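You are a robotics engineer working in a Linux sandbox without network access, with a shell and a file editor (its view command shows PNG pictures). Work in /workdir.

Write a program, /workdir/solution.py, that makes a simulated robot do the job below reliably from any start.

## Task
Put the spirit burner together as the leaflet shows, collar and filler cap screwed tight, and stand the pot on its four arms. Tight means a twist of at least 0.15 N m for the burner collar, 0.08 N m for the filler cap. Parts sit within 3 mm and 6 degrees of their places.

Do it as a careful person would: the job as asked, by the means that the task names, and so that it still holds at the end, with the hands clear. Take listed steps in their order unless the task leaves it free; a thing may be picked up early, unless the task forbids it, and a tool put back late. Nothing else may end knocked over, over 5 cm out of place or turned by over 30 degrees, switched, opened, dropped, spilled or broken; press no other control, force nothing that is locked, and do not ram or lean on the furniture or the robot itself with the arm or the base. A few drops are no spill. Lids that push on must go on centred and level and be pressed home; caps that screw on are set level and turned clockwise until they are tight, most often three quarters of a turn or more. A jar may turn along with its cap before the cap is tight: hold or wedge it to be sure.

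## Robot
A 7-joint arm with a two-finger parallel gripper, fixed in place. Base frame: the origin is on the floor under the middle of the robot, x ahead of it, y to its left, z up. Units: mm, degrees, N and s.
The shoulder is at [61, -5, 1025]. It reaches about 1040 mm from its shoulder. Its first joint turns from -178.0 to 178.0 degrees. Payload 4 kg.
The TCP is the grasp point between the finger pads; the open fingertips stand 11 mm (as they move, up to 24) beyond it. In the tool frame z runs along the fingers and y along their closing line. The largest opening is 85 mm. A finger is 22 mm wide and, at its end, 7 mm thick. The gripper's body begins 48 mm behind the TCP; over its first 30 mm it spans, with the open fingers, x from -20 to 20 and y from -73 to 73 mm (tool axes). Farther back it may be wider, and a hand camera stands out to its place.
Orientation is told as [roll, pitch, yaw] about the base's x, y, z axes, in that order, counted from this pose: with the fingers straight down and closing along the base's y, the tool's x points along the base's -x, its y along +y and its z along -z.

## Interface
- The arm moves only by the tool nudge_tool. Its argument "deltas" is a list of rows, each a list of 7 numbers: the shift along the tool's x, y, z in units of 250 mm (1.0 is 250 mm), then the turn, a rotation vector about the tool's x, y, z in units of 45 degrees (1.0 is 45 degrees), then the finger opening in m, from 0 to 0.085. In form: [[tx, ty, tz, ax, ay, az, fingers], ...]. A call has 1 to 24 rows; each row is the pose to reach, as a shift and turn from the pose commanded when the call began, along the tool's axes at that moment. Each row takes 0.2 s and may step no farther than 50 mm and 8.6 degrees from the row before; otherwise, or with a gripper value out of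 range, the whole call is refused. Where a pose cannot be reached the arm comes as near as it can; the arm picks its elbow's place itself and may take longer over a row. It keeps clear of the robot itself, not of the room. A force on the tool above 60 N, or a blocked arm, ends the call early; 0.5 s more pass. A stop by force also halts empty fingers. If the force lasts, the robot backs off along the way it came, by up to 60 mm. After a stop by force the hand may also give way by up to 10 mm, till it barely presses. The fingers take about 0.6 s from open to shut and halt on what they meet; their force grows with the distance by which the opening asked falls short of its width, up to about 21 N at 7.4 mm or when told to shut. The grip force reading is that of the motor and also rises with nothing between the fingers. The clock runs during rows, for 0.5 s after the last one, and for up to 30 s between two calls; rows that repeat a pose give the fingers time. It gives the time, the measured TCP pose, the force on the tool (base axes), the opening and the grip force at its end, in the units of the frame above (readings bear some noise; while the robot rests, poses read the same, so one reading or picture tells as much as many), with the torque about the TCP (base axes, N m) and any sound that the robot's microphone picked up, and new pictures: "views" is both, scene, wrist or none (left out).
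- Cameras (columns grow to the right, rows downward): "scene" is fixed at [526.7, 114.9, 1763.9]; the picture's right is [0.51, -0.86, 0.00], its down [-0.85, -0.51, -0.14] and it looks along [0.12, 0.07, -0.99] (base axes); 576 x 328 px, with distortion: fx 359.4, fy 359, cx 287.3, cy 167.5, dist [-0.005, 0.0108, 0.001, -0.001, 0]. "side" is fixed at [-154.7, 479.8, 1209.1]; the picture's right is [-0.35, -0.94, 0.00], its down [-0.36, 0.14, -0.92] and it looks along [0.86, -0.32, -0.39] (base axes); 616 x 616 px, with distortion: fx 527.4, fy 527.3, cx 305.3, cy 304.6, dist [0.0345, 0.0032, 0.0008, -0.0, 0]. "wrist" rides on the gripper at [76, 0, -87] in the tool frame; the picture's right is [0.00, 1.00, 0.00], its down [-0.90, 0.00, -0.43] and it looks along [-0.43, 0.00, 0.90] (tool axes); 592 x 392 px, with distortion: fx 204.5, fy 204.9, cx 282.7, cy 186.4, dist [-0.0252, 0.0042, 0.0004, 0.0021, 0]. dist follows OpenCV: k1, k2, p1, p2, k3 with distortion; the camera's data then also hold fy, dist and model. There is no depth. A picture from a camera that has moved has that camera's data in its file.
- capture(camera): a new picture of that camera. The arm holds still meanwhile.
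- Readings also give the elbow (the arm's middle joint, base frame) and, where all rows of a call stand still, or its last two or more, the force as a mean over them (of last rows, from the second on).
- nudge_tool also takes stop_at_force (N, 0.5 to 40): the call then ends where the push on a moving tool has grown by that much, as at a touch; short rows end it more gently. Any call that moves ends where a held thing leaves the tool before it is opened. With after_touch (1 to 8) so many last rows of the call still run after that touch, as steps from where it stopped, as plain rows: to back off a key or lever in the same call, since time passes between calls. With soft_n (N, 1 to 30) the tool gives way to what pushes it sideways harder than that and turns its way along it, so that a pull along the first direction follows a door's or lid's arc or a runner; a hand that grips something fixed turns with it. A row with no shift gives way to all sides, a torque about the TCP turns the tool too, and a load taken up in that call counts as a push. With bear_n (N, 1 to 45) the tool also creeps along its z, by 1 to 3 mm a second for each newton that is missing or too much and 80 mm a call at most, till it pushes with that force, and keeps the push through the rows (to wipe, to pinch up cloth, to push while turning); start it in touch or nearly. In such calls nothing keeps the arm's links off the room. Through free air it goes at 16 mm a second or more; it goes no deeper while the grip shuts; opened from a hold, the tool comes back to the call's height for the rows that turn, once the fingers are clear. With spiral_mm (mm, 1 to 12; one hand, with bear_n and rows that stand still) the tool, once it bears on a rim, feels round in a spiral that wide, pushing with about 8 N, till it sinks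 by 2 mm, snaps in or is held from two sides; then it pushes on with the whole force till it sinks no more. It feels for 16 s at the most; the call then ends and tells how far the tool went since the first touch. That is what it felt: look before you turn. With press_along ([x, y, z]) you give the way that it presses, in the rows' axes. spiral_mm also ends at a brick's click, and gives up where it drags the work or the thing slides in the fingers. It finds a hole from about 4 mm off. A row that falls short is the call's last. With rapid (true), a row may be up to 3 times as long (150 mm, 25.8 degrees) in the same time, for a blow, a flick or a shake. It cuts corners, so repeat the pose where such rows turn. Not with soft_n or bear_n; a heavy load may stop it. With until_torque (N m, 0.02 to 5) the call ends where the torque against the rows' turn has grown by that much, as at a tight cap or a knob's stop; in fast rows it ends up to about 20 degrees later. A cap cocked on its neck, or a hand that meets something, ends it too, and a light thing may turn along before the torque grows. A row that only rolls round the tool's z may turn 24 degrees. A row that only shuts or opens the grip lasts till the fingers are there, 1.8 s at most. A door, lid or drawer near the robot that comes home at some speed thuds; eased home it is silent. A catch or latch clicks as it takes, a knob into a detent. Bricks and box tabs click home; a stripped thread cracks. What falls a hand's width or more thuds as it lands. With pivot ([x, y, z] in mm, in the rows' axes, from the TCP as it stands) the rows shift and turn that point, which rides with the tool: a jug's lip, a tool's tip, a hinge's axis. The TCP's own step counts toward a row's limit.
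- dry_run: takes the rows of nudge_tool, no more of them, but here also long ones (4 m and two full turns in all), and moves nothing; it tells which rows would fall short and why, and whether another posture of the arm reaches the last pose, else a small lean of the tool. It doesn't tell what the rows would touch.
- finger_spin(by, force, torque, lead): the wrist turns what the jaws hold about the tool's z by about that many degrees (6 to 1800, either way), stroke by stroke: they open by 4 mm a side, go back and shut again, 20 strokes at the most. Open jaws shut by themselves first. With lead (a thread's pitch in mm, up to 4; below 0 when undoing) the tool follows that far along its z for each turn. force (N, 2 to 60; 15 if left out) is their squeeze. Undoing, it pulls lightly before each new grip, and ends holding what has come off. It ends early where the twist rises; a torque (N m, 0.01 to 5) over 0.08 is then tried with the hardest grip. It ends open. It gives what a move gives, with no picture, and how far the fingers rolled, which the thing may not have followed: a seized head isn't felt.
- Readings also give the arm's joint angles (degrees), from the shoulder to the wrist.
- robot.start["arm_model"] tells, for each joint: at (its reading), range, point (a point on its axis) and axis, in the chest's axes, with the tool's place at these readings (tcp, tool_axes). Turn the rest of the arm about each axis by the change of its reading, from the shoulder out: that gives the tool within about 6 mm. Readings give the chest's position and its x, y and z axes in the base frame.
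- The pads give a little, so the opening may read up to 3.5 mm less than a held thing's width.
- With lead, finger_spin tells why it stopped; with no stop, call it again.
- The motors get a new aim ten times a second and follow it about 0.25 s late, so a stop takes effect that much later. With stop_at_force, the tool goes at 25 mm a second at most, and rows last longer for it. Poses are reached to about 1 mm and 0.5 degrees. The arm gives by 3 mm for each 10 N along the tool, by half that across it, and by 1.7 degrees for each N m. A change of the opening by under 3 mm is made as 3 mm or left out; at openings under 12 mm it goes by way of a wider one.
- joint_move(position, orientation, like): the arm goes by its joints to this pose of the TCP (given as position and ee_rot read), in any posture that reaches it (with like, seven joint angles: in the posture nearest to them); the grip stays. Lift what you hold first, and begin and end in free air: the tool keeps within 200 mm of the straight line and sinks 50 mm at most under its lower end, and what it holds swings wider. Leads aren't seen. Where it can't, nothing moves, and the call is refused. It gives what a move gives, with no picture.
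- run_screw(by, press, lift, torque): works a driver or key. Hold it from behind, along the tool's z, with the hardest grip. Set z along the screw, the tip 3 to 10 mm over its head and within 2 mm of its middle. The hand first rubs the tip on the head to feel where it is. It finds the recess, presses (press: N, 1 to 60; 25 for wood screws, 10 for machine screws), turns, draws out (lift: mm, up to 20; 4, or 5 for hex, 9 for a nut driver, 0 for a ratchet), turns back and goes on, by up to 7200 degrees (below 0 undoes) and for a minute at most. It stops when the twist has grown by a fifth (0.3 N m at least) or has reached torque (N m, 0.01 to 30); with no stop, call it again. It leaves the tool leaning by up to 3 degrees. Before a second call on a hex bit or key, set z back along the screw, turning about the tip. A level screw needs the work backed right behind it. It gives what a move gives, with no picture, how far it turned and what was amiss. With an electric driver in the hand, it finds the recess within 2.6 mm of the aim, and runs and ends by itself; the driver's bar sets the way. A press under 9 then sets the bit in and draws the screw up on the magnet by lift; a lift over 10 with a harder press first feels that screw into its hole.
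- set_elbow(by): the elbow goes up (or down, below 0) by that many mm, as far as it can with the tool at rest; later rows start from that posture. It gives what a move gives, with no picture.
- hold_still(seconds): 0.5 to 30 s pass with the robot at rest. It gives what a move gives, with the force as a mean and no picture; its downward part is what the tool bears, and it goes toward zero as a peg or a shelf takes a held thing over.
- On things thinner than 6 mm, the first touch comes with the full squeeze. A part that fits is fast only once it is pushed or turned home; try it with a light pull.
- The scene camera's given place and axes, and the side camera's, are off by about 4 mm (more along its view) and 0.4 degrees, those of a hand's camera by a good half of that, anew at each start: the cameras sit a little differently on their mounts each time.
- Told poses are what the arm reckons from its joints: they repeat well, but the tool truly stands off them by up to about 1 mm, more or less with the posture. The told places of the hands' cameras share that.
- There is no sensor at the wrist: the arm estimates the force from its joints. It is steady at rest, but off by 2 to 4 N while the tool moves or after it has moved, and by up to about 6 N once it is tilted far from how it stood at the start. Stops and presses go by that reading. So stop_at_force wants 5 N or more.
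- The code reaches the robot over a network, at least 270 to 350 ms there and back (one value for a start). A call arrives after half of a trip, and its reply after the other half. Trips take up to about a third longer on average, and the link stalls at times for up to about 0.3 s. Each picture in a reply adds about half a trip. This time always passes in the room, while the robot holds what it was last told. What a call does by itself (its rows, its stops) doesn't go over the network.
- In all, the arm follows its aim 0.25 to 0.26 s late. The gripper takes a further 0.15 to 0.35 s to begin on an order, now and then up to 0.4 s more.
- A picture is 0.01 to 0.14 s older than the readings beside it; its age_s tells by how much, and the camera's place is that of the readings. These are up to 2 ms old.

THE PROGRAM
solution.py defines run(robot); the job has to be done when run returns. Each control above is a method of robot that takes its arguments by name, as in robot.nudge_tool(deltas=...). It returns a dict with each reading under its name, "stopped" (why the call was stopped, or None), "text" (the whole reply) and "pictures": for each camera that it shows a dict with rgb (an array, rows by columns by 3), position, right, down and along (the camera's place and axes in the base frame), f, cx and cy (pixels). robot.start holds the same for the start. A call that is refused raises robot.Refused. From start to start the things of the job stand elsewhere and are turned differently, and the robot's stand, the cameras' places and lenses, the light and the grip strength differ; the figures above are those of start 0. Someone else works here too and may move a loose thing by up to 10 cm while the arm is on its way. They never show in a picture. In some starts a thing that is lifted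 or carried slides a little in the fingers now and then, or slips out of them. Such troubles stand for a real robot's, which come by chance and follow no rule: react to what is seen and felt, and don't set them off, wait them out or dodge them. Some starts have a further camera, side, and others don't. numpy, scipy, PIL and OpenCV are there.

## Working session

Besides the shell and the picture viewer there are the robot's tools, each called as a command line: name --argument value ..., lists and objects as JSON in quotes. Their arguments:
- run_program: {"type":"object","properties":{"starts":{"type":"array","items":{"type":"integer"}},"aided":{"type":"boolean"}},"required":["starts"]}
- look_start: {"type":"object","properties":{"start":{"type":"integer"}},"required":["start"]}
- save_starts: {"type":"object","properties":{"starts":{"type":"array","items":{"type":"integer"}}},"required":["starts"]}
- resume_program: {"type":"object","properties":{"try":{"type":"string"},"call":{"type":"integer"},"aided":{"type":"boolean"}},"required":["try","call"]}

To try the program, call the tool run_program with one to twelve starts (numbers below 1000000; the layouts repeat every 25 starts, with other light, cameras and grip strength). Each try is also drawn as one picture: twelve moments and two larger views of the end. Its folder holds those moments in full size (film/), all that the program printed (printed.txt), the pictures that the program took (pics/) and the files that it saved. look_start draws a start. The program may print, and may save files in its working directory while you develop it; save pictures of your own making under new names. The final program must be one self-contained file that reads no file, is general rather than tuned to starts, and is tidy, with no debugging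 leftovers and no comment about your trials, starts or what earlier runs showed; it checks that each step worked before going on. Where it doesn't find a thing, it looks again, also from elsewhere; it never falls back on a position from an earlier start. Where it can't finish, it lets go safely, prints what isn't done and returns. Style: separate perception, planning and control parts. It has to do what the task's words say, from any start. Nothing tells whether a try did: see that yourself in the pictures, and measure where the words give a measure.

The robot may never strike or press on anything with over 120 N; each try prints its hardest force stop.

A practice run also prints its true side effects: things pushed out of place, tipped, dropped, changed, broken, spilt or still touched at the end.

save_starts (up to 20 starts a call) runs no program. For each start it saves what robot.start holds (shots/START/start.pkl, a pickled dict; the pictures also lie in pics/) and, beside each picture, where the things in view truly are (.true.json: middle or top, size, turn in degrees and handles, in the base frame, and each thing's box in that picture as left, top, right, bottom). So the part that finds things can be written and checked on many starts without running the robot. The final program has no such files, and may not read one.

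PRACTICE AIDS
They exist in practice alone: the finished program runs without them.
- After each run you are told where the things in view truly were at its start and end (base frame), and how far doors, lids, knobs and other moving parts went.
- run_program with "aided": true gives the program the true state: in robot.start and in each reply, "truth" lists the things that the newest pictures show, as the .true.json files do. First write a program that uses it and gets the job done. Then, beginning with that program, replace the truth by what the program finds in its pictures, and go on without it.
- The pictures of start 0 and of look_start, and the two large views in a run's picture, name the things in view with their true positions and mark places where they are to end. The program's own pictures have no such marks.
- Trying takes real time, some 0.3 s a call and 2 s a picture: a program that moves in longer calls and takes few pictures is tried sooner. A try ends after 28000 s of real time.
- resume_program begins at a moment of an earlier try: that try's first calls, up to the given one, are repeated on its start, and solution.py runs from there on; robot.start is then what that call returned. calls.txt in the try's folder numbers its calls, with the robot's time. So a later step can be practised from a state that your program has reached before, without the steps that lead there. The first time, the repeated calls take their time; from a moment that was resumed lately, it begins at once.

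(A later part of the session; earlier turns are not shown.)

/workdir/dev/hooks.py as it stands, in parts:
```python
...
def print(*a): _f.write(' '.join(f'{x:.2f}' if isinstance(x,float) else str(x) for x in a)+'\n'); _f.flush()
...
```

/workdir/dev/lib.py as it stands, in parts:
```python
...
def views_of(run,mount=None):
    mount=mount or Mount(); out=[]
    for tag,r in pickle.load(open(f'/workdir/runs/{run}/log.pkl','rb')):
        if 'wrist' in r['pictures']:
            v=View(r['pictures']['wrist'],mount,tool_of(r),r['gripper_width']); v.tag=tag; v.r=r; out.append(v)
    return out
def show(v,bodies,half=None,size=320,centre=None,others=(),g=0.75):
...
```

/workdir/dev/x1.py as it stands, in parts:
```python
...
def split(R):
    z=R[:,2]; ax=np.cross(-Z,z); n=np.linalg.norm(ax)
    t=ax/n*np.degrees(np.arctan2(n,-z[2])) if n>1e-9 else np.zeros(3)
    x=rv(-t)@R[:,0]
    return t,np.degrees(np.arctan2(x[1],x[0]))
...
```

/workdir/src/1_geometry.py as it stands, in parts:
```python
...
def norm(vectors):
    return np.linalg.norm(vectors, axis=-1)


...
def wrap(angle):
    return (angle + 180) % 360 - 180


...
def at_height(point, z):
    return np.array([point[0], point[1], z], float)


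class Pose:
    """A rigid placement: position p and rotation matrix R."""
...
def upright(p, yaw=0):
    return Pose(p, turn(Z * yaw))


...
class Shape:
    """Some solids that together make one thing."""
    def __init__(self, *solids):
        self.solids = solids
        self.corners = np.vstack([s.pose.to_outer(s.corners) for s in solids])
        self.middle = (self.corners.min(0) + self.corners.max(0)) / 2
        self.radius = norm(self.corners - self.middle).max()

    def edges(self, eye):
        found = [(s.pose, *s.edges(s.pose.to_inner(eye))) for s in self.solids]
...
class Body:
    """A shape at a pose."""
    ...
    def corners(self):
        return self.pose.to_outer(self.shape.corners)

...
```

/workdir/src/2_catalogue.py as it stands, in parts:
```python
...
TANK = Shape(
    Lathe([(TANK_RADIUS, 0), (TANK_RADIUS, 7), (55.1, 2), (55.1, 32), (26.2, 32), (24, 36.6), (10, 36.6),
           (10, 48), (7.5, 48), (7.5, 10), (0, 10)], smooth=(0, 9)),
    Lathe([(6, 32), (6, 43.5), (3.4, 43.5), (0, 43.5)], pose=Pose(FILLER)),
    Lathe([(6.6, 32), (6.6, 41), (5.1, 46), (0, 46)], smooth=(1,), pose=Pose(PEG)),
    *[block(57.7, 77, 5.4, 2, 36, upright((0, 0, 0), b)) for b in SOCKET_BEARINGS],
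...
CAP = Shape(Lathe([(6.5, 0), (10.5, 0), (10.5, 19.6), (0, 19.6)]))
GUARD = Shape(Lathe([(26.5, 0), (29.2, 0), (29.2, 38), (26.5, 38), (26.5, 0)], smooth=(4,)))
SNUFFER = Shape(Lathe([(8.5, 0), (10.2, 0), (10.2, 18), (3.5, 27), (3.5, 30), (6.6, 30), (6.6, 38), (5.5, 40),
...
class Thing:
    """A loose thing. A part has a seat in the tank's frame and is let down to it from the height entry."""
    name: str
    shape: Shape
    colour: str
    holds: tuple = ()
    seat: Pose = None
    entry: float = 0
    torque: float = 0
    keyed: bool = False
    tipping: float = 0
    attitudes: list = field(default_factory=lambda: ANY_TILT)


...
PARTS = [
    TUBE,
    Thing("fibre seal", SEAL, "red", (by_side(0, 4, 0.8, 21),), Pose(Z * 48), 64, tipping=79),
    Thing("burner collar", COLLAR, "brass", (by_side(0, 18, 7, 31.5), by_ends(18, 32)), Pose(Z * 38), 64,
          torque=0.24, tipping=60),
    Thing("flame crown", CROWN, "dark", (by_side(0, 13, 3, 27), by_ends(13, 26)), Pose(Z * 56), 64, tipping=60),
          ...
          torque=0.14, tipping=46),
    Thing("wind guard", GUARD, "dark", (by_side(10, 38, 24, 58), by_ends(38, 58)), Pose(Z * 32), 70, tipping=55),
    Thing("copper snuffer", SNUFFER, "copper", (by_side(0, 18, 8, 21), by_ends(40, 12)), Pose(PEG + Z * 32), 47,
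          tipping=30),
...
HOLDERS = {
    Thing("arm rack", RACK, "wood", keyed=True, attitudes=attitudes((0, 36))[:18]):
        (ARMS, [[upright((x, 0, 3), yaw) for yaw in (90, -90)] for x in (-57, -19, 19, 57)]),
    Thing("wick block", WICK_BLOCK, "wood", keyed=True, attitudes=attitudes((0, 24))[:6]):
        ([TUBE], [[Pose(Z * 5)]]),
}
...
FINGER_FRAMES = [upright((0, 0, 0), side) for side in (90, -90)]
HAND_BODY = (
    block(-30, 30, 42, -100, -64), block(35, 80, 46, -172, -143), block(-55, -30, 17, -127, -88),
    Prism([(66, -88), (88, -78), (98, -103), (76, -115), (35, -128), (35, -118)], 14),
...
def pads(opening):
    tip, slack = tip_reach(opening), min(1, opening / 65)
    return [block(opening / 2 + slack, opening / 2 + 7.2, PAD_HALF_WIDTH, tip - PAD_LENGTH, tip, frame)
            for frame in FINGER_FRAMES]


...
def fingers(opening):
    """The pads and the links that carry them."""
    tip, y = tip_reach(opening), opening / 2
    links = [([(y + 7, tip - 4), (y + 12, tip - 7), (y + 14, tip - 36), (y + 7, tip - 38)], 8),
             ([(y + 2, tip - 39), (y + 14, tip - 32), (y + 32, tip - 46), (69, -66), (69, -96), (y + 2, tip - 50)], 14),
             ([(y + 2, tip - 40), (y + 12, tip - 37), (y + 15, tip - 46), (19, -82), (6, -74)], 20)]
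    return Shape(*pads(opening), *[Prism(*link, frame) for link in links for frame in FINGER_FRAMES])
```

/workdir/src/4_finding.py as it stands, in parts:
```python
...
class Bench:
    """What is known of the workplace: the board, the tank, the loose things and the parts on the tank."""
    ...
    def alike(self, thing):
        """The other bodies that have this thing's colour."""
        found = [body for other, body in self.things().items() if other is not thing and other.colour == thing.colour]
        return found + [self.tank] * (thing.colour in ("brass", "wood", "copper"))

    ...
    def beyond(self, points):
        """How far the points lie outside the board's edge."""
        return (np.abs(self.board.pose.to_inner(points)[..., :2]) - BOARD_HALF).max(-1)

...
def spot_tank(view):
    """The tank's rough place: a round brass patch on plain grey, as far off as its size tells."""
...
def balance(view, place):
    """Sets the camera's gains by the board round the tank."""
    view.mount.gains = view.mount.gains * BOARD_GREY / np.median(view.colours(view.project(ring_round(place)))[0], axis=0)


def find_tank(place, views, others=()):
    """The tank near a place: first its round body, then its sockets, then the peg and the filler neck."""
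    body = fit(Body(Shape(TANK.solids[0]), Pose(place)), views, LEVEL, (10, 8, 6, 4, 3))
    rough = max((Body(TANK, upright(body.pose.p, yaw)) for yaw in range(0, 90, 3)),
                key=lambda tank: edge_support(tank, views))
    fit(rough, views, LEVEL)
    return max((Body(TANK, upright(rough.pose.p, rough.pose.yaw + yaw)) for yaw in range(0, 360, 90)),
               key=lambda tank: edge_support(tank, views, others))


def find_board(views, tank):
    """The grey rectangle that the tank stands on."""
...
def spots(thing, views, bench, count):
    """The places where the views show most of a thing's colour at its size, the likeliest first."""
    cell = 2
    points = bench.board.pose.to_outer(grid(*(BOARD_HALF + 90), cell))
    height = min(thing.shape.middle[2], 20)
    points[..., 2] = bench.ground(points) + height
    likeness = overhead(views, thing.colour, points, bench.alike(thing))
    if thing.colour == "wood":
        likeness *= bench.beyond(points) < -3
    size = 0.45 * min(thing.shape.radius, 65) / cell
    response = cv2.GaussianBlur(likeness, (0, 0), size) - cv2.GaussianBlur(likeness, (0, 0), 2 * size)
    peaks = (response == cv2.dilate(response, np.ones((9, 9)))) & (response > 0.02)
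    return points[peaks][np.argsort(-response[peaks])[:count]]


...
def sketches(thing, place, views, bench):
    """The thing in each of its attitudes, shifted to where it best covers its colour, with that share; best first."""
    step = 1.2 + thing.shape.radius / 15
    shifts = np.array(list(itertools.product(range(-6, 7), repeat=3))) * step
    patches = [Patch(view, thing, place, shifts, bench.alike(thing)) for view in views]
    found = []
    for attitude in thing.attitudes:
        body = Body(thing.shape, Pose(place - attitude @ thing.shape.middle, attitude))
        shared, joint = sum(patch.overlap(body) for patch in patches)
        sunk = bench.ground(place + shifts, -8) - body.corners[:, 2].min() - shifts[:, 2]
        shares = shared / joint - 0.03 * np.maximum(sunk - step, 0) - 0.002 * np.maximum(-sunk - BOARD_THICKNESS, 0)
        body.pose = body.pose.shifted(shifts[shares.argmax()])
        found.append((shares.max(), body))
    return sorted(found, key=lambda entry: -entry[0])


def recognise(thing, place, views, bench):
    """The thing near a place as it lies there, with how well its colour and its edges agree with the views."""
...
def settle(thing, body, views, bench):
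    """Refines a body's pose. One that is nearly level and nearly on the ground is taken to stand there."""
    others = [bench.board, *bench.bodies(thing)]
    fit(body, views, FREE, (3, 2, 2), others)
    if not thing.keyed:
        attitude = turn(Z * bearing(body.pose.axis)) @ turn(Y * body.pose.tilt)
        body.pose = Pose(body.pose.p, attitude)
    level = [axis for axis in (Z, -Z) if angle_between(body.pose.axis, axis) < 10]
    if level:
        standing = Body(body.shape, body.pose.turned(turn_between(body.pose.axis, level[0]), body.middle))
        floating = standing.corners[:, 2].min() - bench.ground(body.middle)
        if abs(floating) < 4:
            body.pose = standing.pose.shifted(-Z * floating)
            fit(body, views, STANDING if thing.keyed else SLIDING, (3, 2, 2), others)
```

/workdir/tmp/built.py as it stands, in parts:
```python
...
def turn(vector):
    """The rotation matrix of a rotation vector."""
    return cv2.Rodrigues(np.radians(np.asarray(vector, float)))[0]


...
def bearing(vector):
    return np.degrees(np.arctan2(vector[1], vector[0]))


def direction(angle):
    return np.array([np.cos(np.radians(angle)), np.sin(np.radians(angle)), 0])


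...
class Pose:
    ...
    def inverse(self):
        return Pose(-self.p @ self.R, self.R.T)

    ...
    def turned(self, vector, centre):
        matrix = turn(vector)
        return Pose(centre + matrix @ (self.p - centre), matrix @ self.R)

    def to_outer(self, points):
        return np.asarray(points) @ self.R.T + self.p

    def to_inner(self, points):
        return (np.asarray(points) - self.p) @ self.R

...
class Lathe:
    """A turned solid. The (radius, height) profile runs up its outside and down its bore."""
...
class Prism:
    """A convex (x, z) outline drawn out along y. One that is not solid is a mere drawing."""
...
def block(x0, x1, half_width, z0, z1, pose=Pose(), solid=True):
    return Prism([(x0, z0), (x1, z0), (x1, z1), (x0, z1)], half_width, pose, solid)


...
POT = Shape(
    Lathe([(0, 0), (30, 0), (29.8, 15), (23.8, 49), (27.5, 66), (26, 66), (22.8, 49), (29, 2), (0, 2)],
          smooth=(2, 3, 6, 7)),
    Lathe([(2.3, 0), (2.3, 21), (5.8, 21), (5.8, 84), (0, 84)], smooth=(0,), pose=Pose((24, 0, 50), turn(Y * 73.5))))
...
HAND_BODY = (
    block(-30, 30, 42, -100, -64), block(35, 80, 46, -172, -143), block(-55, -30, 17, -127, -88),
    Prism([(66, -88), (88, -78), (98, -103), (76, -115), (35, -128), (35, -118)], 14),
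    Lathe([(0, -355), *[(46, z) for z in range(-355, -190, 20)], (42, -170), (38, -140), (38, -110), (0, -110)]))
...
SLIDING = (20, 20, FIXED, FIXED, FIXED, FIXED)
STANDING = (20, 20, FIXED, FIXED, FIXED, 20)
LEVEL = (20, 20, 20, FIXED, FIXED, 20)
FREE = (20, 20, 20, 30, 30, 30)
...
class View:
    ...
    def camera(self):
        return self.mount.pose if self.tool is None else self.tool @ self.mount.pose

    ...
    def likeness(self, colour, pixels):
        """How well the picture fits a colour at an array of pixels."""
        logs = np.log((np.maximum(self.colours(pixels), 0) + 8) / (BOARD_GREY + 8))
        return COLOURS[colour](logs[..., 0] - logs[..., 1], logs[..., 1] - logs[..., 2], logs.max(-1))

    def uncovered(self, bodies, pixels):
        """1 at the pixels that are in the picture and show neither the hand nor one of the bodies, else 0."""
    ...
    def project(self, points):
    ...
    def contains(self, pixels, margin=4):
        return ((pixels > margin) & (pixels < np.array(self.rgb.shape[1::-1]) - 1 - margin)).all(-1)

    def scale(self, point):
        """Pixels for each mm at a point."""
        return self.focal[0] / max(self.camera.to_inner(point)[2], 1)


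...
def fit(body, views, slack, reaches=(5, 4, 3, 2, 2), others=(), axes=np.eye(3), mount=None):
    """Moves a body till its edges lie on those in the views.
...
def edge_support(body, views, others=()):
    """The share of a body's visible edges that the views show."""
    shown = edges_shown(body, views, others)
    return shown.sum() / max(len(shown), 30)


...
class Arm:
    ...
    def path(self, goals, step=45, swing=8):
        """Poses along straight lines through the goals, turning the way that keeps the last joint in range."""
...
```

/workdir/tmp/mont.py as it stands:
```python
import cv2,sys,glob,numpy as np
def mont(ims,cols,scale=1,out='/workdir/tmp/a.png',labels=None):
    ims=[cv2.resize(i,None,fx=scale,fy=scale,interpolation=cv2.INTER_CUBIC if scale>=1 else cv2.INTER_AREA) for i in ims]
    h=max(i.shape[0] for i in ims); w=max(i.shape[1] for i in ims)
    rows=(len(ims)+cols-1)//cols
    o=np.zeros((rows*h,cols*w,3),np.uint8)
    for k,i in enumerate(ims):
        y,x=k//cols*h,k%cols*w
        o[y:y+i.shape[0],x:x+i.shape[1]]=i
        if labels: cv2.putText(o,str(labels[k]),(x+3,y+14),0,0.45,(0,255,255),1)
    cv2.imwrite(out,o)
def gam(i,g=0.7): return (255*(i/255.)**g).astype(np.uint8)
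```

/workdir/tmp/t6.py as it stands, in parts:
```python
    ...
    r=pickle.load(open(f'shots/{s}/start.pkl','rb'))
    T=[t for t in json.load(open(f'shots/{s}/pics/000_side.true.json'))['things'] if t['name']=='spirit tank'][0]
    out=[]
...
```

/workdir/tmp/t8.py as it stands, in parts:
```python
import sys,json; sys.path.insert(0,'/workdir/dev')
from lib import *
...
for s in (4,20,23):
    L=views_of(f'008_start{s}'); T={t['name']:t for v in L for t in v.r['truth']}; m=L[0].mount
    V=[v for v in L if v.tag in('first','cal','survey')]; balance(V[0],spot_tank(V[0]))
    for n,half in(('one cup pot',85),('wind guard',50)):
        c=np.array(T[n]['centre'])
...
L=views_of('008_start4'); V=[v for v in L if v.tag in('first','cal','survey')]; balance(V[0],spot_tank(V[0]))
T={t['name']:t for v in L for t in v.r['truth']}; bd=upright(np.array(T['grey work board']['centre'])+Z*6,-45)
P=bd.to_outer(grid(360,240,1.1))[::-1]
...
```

View /workdir/tmp/a.png

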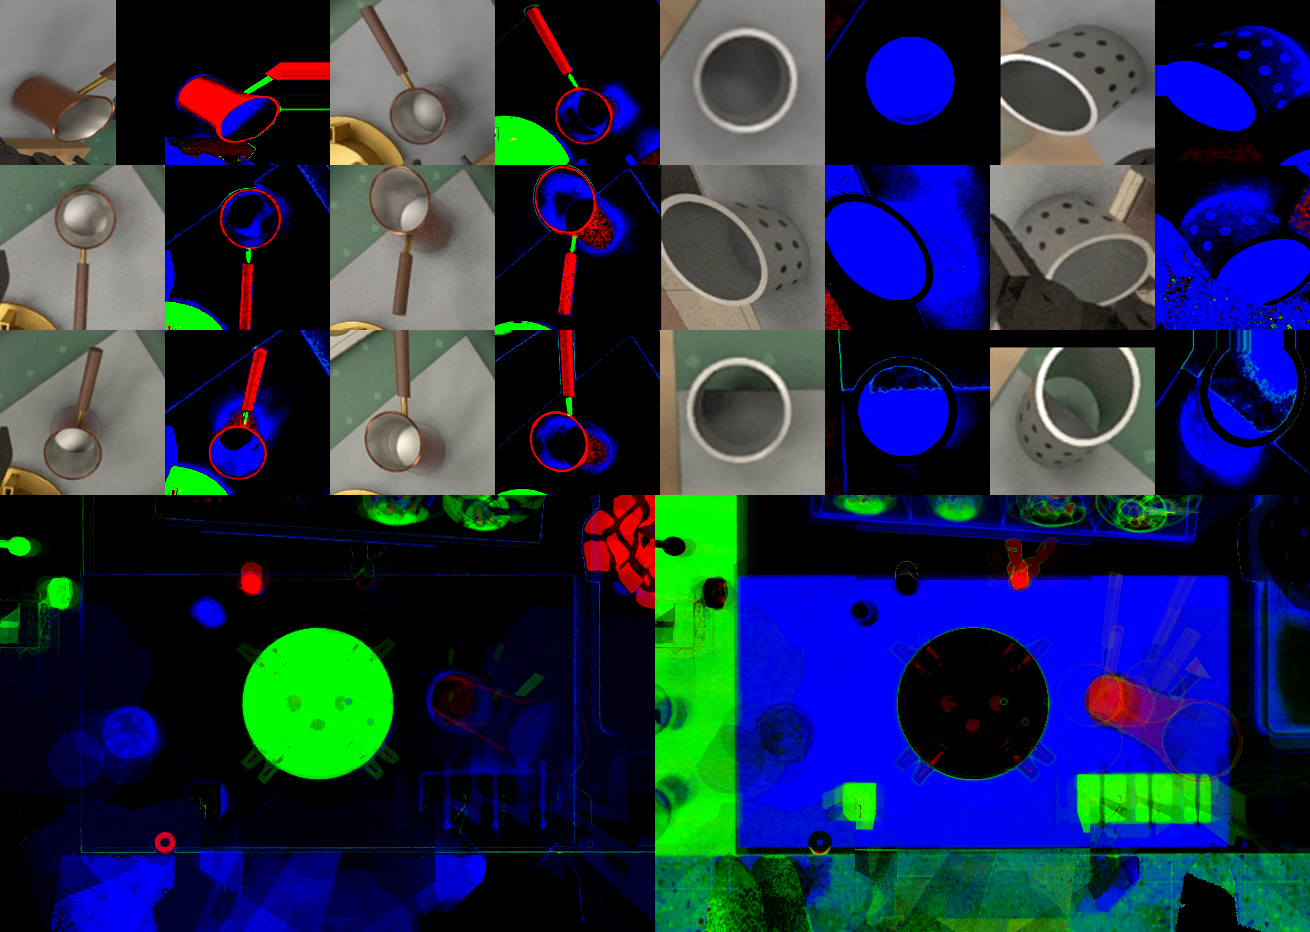

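```bash
cd /workdir && python3 - <<'E'
s=open('src/1_geometry.py').read()
s=s.replace('''        self.radius = norm(self.corners - self.middle).max()
''','''        self.radius = norm(self.corners - self.middle).max()
        self.heart = (solids[0].corners.min(0) + solids[0].corners.max(0)) / 2
''')
open('src/1_geometry.py','w').write(s)
s=open('src/2_catalogue.py').read()
s=s.replace('Thing("wind guard", GUARD, "dark"','Thing("wind guard", GUARD, "steel"')
open('src/2_catalogue.py','w').write(s)
s=open('src/4_finding.py').read()
s=s.replace("Pose(place - attitude @ thing.shape.middle, attitude)","Pose(place - attitude @ thing.shape.heart, attitude)")
s=s.replace('''def find_tank(place, views, others=()):
    """The tank near a place: first its round body, then its sockets, then the peg and the filler neck."""
    body = fit(Body(Shape(TANK.solids[0]), Pose(place)), views, LEVEL, (10, 8, 6, 4, 3))
    rough = max((Body(TANK, upright(body.pose.p, yaw)) for yaw in range(0, 90, 3)),
                key=lambda tank: edge_support(tank, views))
    fit(rough, views, LEVEL)
    return max((Body(TANK, upright(rough.pose.p, rough.pose.yaw + yaw)) for yaw in range(0, 360, 90)),
               key=lambda tank: edge_support(tank, views, others))
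''','''def find_tank(place, views, mount=None):
    """The tank near a place: first its round body, then its sockets, then the peg and the filler neck."""
    tank = Body(Shape(TANK.solids[0]), Pose(place))
    fit(tank, views, LEVEL if mount else SLIDING, (14, 12, 10, 8, 6, 5, 4), mount=mount)
    for yaws in (range(0, 90, 3), range(0, 360, 90)):
        tank = max((Body(TANK, upright(tank.pose.p, tank.pose.yaw + yaw)) for yaw in yaws),
                   key=lambda body: edge_support(body, views))
        fit(tank, views, LEVEL if mount else STANDING, (8, 6, 5, 4, 3, 2, 2), mount=mount)
    return tank
''')
open('src/4_finding.py','w').write(s)
E
cat > tmp/t7.py <<'E'
import sys,json; sys.path.insert(0,'/workdir/dev')
from lib import *
NAMES={'pot':'one cup pot'}
for s in [int(a) for a in sys.argv[1:]] or [3,4,6,8,10,14,17,18,19,20,22,23]:
    L=views_of(f'008_start{s}'); T={t['name']:t for v in L for t in v.r['truth']}; m=L[0].mount; t=T['spirit tank']; t0=time.time()
    first=[v for v in L if v.tag=='first']; cal=[v for v in L if v.tag=='cal']; S=[v for v in L if v.tag=='survey']
    p=spot_tank(first[0]); balance(first[0],p); p2=spot_tank(first[0]); P=at_height(t['centre'],737)
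    tank=find_tank(p2,first+cal,m)
    b=Bench(); b.tank=tank; b.board=find_board(first+cal,tank); bt=T['grey work board']
    print('---',s,tank.pose.p-P,round(wrap(tank.pose.yaw-t['yaw']),1),round(edge_support(tank,cal),2),'board',b.board.pose.p-bt['centre']-Z*6,round(b.board.pose.yaw,1),round(time.time()-t0,1))
    V=first+cal+S; out=[]; t0=time.time()
    for th in [*HOLDERS,PARTS[-1],PARTS[5],PARTS[4],PARTS[2],PARTS[6],PARTS[3],PARTS[1]]:
        t=T[NAMES.get(th.name,th.name)]; res=[]
        for sp in spots(th,V,b,5):
            near=sorted((v for v in V if v.contains(v.project(sp),20)),key=lambda v:norm(v.camera.p-sp))[:4]
            res.append(recognise(th,sp,near,b))
        if not res: out.append(th.name+' NONE'); continue
        o=np.argsort([-r[1]-r[2] for r in res]); k=o[0]; r=res[k]; q=res[o[min(1,len(o)-1)]]; b.loose[th]=r[0]; e=norm(r[0].middle-t['centre'])
        out.append(f"{th.name.split()[-1]} {k} {r[1]*100:.0f},{r[2]*100:.0f}/{q[1]*100:.0f},{q[2]*100:.0f} e{e:.0f}{'!!!' if e>12 else ''} t{r[0].pose.tilt:.0f}/{t['tilt']}".replace(' t0/0',''))
    print('  ',' | '.join(out),round(time.time()-t0,1))
E
(python3 tmp/t7.py 3 4 6 8 10 14 > tmp/o1 & python3 tmp/t7.py 17 18 19 20 22 23 > tmp/o2; wait; cat tmp/o1 tmp/o2)
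```

```text
--- 3 [-0.24 -0.47 -0.77] 0.5 0.81 board [ 2.7  -0.96 -0.77] 135.5 2.0
   rack 0 54,64/25,34 e2 | block 0 69,67/34,24 e2 | pot 0 33,53/6,35 e5 t2/0 | guard 0 47,47/46,42 e1 t180/0 | cap 0 83,72/46,49 e2 | collar 1 58,58/61,52 e2 t29/29 | snuffer 0 68,58/13,43 e1 | crown 0 71,65/44,69 e2 | seal 0 43,39/42,38 e542!!! t44/59 26.5
--- 4 [ 0.36  0.15 -0.2 ] 0.2 0.79 board [ 1.81 -0.34 -0.2 ] 135.1 1.9
   rack 0 63,60/45,32 e2 | block 0 75,69/47,28 e1 | pot 0 32,41/9,47 e5 | guard 2 52,51/53,45 e1 | cap 0 80,68/49,72 e3 | collar 0 76,72/61,56 e3 t90/90 | snuffer 0 80,67/23,48 e2 | crown 0 72,65/51,54 e2 | seal 2 43,40/42,37 e623!!! t97/0 25.8
--- 6 [-0.67 -0.3  -0.13] 0.2 0.8 board [ 1.61 -0.11 -0.13] 135.3 2.0
   rack 0 59,61/26,31 e1 | block 0 73,68/34,32 e1 | pot 0 28,47/11,30 e74!!! t3/0 | guard 0 40,62/53,39 e1 t180/0 | cap 0 79,89/47,60 e3 t93/88 | collar 0 83,76/60,56 e2 | snuffer 0 69,65/12,59 e2 | crown 0 75,60/47,48 e1 | seal 0 72,77/44,40 e0 26.6
--- 8 [ 0.02 -0.08 -0.39] 0.2 0.75 board [ 2.86 -0.08 -0.39] 135.3 2.0
   rack 0 59,62/48,31 e2 | block 0 74,70/45,19 e1 | pot 0 32,49/14,27 e3 | guard 0 54,47/46,45 e1 t180/0 | cap 0 87,76/45,52 e2 | collar 1 81,67/58,54 e1 | snuffer 0 69,56/25,45 e3 t88/84 | crown 0 73,73/46,36 e2 | seal 1 77,81/42,34 e3 28.0
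--- 10 [ 0.68 -0.01  0.9 ] 0.1 0.78 board [ 2.8  -0.09  0.9 ] 135.1 2.0
   rack 0 60,63/26,28 e2 | block 0 74,74/49,31 e2 | pot 0 24,43/9,24 e58!!! | guard 0 55,50/43,38 e2 | cap 0 79,71/47,49 e3 | collar 0 84,77/59,52 e1 | snuffer 0 65,62/18,47 e3 | crown 0 74,73/44,45 e2 | seal 4 57,79/46,28 e3 t127/55 28.1
--- 14 [-0.26 -0.07 -0.18] 0.2 0.77 board [ 1.77  0.45 -0.18] 135.2 2.1
   rack 0 60,63/46,28 e2 | block 0 73,78/51,23 e1 | pot 0 33,34/14,21 e48!!! | guard 0 44,53/47,41 e1 | cap 0 85,67/46,57 e2 | collar 0 75,55/60,47 e1 | snuffer 0 79,68/10,48 e1 | crown 0 71,45/45,35 e4 t149/31 | seal 0 73,81/72,81 e2 27.5
--- 17 [-1.35  0.63 -0.52] 0.3 0.75 board [ 0.84  0.03 -0.52] 135.4 2.0
   rack 0 65,63/48,27 e0 | block 0 74,69/49,21 e1 | pot 0 38,46/11,24 e3 | guard 0 54,46/49,37 e2 t180/0 | cap 0 89,78/46,53 e2 | collar 0 71,76/65,49 e2 | snuffer 0 62,76/15,33 e3 t100/100 | crown 0 72,61/48,58 e3 | seal 4 43,40/43,34 e490!!! t68/57 26.9
--- 18 [ 0.39 -0.63  0.19] -0.3 0.79 board [ 1.04 -0.17  0.19] 134.8 2.0
   rack 0 63,54/48,33 e2 | block 0 74,69/49,33 e1 | pot 0 32,58/8,23 e5 t2/0 | guard 0 53,49/52,37 e1 | cap 0 90,81/45,69 e2 | collar 1 85,76/65,49 e2 t32/31 | snuffer 0 79,66/11,58 e2 | crown 0 74,73/46,45 e2 | seal 2 45,40/46,38 e659!!! t30/0 26.4
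--- 19 [-0.14  0.05 -0.07] 0.0 0.74 board [-0.14  0.18 -0.07] 135.1 2.0
   rack 0 60,69/46,36 e1 | block 0 72,78/46,27 e1 | pot 0 34,46/7,29 e4 | guard 0 50,64/49,34 e1 t180/0 | cap 0 84,64/45,44 e2 | collar 0 66,49/53,58 e341!!! t101/0 | snuffer 0 72,62/9,59 e1 | crown 0 66,72/48,28 e2 t2/0 | seal 0 57,60/40,31 e2 t63/58 27.9
--- 20 [-0.26  0.08 -0.23] 0.2 0.77 board [ 1.78  1.06 -0.23] 135.3 2.1
   rack 0 60,66/45,25 e1 | block 0 73,69/35,28 e0 | pot 0 21,55/6,26 e74!!! t2/0 | guard 1 46,41/47,40 e217!!! t92/0 | cap 0 79,67/46,61 e3 t180/180 | collar 1 85,68/60,51 e4 t1/0 | snuffer 0 80,69/11,47 e1 | crown 0 68,73/41,84 e2 | seal 1 74,67/43,39 e1 28.2
--- 22 [-0.61  0.19 -0.28] 0.5 0.76 board [ 1.67 -1.62 -0.28] 135.2 2.1
   rack 0 56,66/28,29 e1 | block 0 74,74/34,34 e1 | pot 0 27,47/8,29 e2 | guard 0 55,44/45,41 e409!!! t91/0 | cap 0 86,76/44,68 e2 | collar 0 85,77/65,52 e3 t91/90 | snuffer 0 63,78/9,57 e3 t100/100 | crown 0 79,70/49,36 e3 | seal 1 77,64/42,43 e2 t180/0 27.8
--- 23 [-0.29 -0.13  0.58] 0.5 0.81 board [ 1.42 -0.17  0.58] 135.6 2.2
   rack 0 59,60/45,27 e2 | block 0 72,56/47,28 e1 | pot 0 36,58/15,24 e5 t2/0 | guard 0 40,57/44,41 e2 t180/0 | cap 0 78,66/48,52 e4 t180/180 | collar 0 60,52/58,44 e215!!! t99/0 | snuffer 0 81,64/12,45 e2 | crown 0 70,68/47,44 e2 | seal 2 46,30/41,32 e690!!! t9/0 28.5
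```

```bash
cd /workdir && python3 - <<'E'
s=open('src/2_catalogue.py').read()
s=s.replace('GUARD = Shape(Lathe([(26.5, 0), (29.2, 0), (29.2, 38), (26.5, 38), (26.5, 0)], smooth=(4,)))','GUARD = Shape(Lathe([(0, 0), (29.2, 0), (29.2, 38), (26.5, 38), (26.5, 0.1), (0, 0.1)], smooth=(4,)))')
s=s.replace("    keyed: bool = False\n","    keyed: bool = False\n    reversible: bool = False\n")
s=s.replace("Pose(Z * 48), 64, tipping=79)","Pose(Z * 48), 64, reversible=True, tipping=79)").replace("Pose(Z * 32), 70, tipping=55)","Pose(Z * 32), 70,\n          reversible=True, tipping=55)")
open('src/2_catalogue.py','w').write(s)
s=open('src/4_finding.py').read()
s=s.replace("cv2.GaussianBlur(likeness, (0, 0), size) - cv2.GaussianBlur(likeness, (0, 0), 2 * size)","cv2.GaussianBlur(likeness, (0, 0), size) - 2 * cv2.GaussianBlur(likeness, (0, 0), 3 * size)\n    response *= np.interp(bench.beyond(points), (25, 90), (1, 0.3))")
s=s.replace("(response > 0.02)","(response > 0.01)")
s=s.replace('''    if not thing.keyed:
        attitude = turn(Z * bearing(body.pose.axis)) @ turn(Y * body.pose.tilt)
        body.pose = Pose(body.pose.p, attitude)
''','''    if thing.reversible and body.pose.tilt > 90:
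        body.pose = body.pose.turned(body.pose.R[:, 0] * 180, body.middle)
    if not thing.keyed:
        body.pose = Pose(body.pose.p, turn(Z * bearing(body.pose.axis)) @ turn(Y * body.pose.tilt))
''')
open('src/4_finding.py','w').write(s)
E
cat > tmp/t8.py <<'E'
import sys,json; sys.path.insert(0,'/workdir/dev')
from lib import *
ims=[]
for s,n,th,half in ((20,'one cup pot',PARTS[-1],90),(6,'one cup pot',PARTS[-1],90),(19,'burner collar',PARTS[2],30),(23,'burner collar',PARTS[2],30)):
    L=views_of(f'008_start{s}'); T={t['name']:t for v in L for t in v.r['truth']}; m=L[0].mount
    V=[v for v in L if v.tag in('first','cal','survey')]; p=spot_tank(V[0]); balance(V[0],p)
    b=Bench(); b.tank=find_tank(p,V[:4],m); b.board=find_board(V[:4],b.tank); c=np.array(T[n]['centre'])
    sp=spots(th,V,b,5); print((sp-c).round()); sp=sp[norm(sp-c).argmin()]
    near=sorted((v for v in V if v.contains(v.project(sp),20)),key=lambda v:norm(v.camera.p-sp))[:4]
    print([(round(a,2),round(k.pose.yaw),round(k.pose.tilt)) for a,k in sketches(th,sp,near,b)[:8]],T[n]['yaw'])
    r=recognise(th,sp,near,b); print(r[1:])
    for v in near:
            ims.append(show(v,[r[0]],half,165,c))
            uv=v.project(c); k=165/2/(half*v.scale(c)); px=(np.dstack(np.meshgrid(np.arange(165),np.arange(165)))-82.5)/k+uv
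            ims.append((np.dstack([1-v.uncovered(b.alike(th),px),v.likeness(th.colour,px),v.likeness(th.colour,px)])*255).astype('u1'))
mont(ims,8)
E
python3 tmp/t8.py
```

```text
[[  19.   11.  -21.]
 [-225.  196.  -21.]
 [-312. -142.  -33.]
 [-117. -135.  -21.]]
[(np.float64(0.26), -165, 0), (np.float64(0.23), 180, 0), (np.float64(0.21), 30, 0), (np.float64(0.21), 0, 0), (np.float64(0.21), -15, 0), (np.float64(0.21), -30, 0), (np.float64(0.21), -150, 0), (np.float64(0.21), 15, 0)] -173.0
(np.float64(0.21297885477542877), np.float64(0.5455983117945333))
[[  28.   19.  -21.]
 [-103.  227.  -33.]
 [ -74. -129.  -21.]
 [-316.   98.  -21.]
 [-284. -128.  -33.]]
[(np.float64(0.32), -150, 0), (np.float64(0.28), 0, 0), (np.float64(0.28), 15, 0), (np.float64(0.28), -165, 0), (np.float64(0.27), -15, 0), (np.float64(0.27), 30, 0), (np.float64(0.27), 45, 0), (np.float64(0.27), 75, 0)] -159.0
(np.float64(0.28045710921287537), np.float64(0.46942425713119496))
[[   2.    2.   -0.]
 [ 166.  296.  -12.]
 [ 312. -209.   -0.]
 [ 124.  -44.   -0.]
 [ 448. -163.   -0.]]
[(np.float64(0.56), -135, 30), (np.float64(0.56), -135, 150), (np.float64(0.55), 30, 120), (np.float64(0.55), -90, 30), (np.float64(0.55), -90, 150), (np.float64(0.55), -90, 60), (np.float64(0.55), -90, 120), (np.float64(0.55), 30, 60)] 132.0
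(np.float64(0.5270250458213462), np.float64(0.5747436260893073))
[[   2.   -1.    1.]
 [  73.  199.  -11.]
 [ 473. -121.  -11.]
 [ -23. -181.  -11.]
 [  21. -148.    1.]]
[(np.float64(0.58), 180, 30), (np.float64(0.58), 90, 30), (np.float64(0.58), 180, 150), (np.float64(0.58), 135, 30), (np.float64(0.57), 135, 150), (np.float64(0.57), 90, 150), (np.float64(0.56), -135, 150), (np.float64(0.56), 0, 0)] 144.0
(np.float64(0.5842337012290955), np.float64(0.44216896234987746))
```

View /workdir/tmp/a.png

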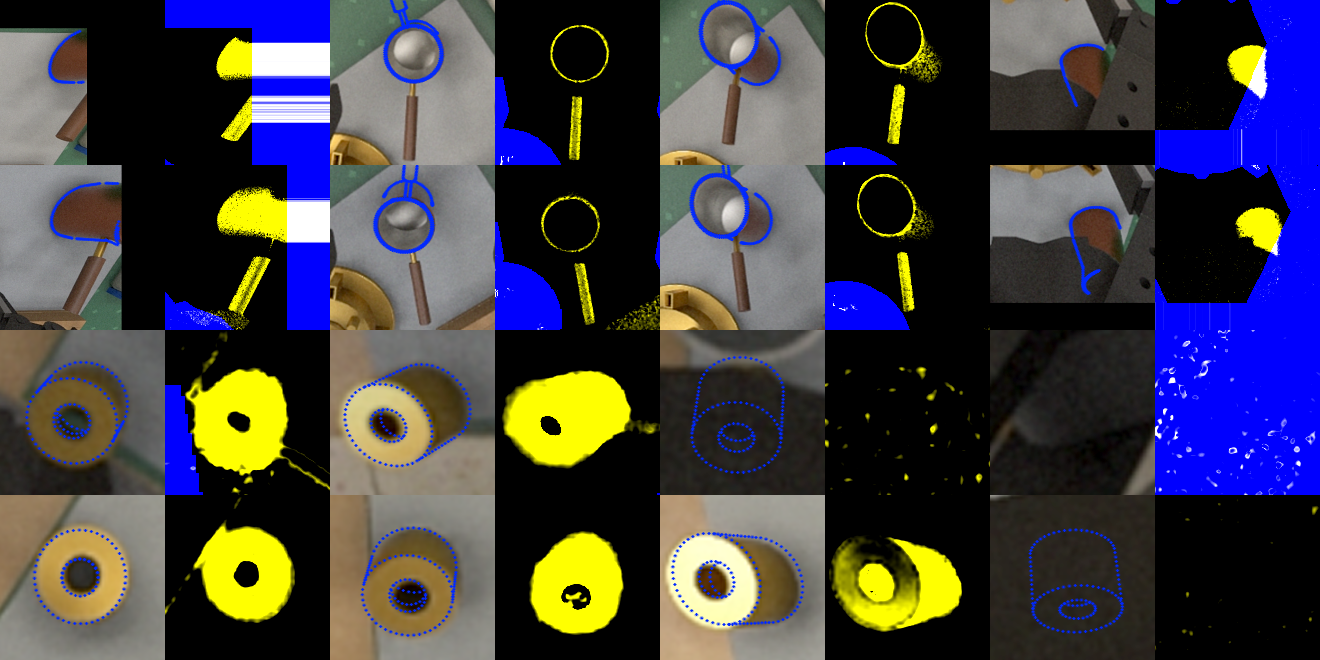

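```bash
cd /workdir && cat > tmp/t9.py <<'E'
import sys,json; sys.path.insert(0,'/workdir/dev')
from lib import *
ims=[]
L=views_of(f'008_start20'); T={t['name']:t for v in L for t in v.r['truth']}; m=L[0].mount
V=[v for v in L if v.tag in('first','cal','survey')]; p=spot_tank(V[0]); balance(V[0],p)
b=Bench(); b.tank=find_tank(p,V[:4],m)
px=np.dstack(np.meshgrid(np.arange(592),np.arange(392)))
for v in (V[7],[v for v in L if v.tag=='grip'][2]):
    v.hand.append(Body(Shape(HAND_BODY[0]),v.tool))
    im=gam(v.rgb[...,::-1].copy(),0.55); cs=cv2.findContours(1-v.uncovered((),px),cv2.RETR_LIST,1)[0]; cv2.drawContours(im,cs,-1,(0,0,255),1); ims.append(im)
top=np.hstack(ims); ims=[]
t=T['one cup pot']; c=np.array(t['centre']); body=Body(POT,upright(at_height(c-direction(t['yaw'])*36.5,737),t['yaw']))
near=sorted((v for v in V if v.contains(v.project(c),20)),key=lambda v:norm(v.camera.p-c))[:4]
fit(body,near,STANDING); print(edge_support(body,near))
ims+=[show(v,[body],80,296,c) for v in near[:4]]
cv2.imwrite('tmp/a.png',np.vstack([top,np.hstack(ims)]))
E
python3 tmp/t9.py
```

```text
0.5003609802937184
```

View /workdir/tmp/a.png

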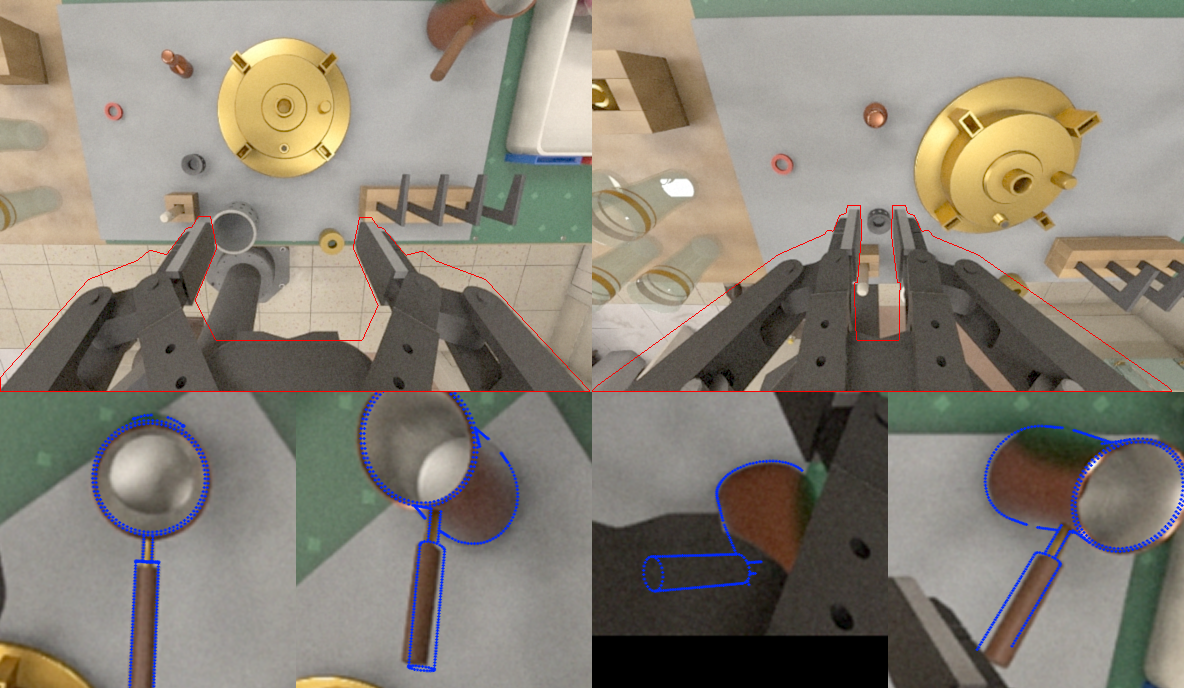

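```bash
cd /workdir && python3 - <<'E'
s=open('src/2_catalogue.py').read()
s=s.replace("    block(-30, 30, 42, -100, -64), block(35,","    block(35,")
s=s.replace('''    """The pads and the links that carry them."""''','''    """The pads, the links that carry them and the palm."""''')
s=s.replace("    return Shape(*pads(opening), *[Prism(*link, frame) for link in links for frame in FINGER_FRAMES])","    return Shape(*pads(opening), *[Prism(*link, frame) for link in links for frame in FINGER_FRAMES],\n                 block(-34, 34, 42, -105, -64))")
open('src/2_catalogue.py','w').write(s)
E
cat > tmp/t9.py <<'E'
import sys,json; sys.path.insert(0,'/workdir/dev')
from lib import *
D=[]
for s in (4,6,8,10,17,18,19,20,22,23):
    L=views_of(f'008_start{s}'); T={t['name']:t for v in L for t in v.r['truth']}; m=L[0].mount
    V=[v for v in L if v.tag in('first','cal','survey')]; p=spot_tank(V[0]); balance(V[0],p); tank=find_tank(p,V[:4],m)
    t=T['one cup pot']; c=np.array(t['centre']); body=Body(Shape(POT.solids[0]),upright(at_height(c-direction(t['yaw'])*36.5,tank.pose.p[2]),t['yaw']))
    near=sorted((v for v in V if v.contains(v.project(c),20)),key=lambda v:norm(v.camera.p-c))[:5]
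    fit(body,near,SLIDING); h=POT.solids[1]; hb=Body(Shape(Lathe([(0,21),(5.8,21),(5.8,84),(0,84)])),body.pose@h.pose)
    fit(hb,near,FREE,(8,6,5,4,3,2,2),[body]); rel=body.pose.inverse()@hb.pose
    print(s,rel.to_outer(Z*21),rel.to_outer(Z*84),round(rel.tilt,1),round(edge_support(hb,near,[body]),2),round(edge_support(body,near),2),body.pose.to_inner(c))
    D.append((body,near))
prof=np.array([(0, 0), (30, 0), (29.8, 15), (23.8, 49), (27.5, 66), (26, 66), (22.8, 49), (29, 2), (0, 2)],float)
def score(p):
    sh=Shape(Lathe(p,smooth=(2,3,6,7))); return np.mean([edge_support(Body(sh,b.pose),n) for b,n in D])
best=score(prof)
for it in range(2):
  for idx,k in (((1,),0),((2,),0),((3,6),0),((4,),0),((5,),0),((4,5),1),((3,6),1),((2,),1)):
    for d in (0.5,-0.5):
        while True:
            q=prof.copy(); q[list(idx),k]+=d*(1+(k==1 and idx[0]<4)*3); sc=score(q)
            if sc>best: best,prof=sc,q
            else: break
print(best,prof.tolist())
E
python3 tmp/t9.py
```

```text
4 [44.89  0.77 59.5 ] [104.48   0.86  79.94] 71.1 0.75 0.53 [34.74  0.2  41.2 ]
6 [43.24  0.38 58.88] [102.69   0.31  79.74] 70.7 0.76 0.57 [37.17  0.78 41.13]
8 [43.7  -0.04 58.65] [103.16   0.17  79.46] 70.7 0.68 0.56 [35.43 -0.76 41.39]
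10 [44.63 -0.13 59.68] [104.15  -0.14  80.35] 70.8 0.75 0.54 [37.62 -1.69 40.1 ]
17 [44.6   0.96 59.42] [103.98   1.38  80.46] 70.5 0.67 0.52 [35.31 -0.3  41.52]
18 [43.98 -0.1  60.22] [103.41  -0.35  81.13] 70.6 0.79 0.53 [35.34  0.27 40.81]
19 [43.34  0.96 58.44] [102.66   0.84  79.65] 70.3 0.73 0.52 [35.54  0.03 41.08]
20 [42.36  0.76 58.16] [101.95   0.41  78.59] 71.1 0.68 0.57 [37.44  0.86 41.23]
22 [44.73  0.22 58.65] [104.21   1.02  79.4 ] 70.8 0.7 0.54 [37.15  0.51 41.29]
23 [43.23  0.34 59.17] [103.43  -1.29  77.68] 72.9 0.67 0.56 [35.72 -1.78 40.42]
0.6836955949139312 [[0.0, 0.0], [27.5, 0.0], [32.8, 11.0], [22.8, 41.0], [26.0, 69.0], [26.0, 69.0], [21.8, 41.0], [29.0, 2.0], [0.0, 2.0]]
```

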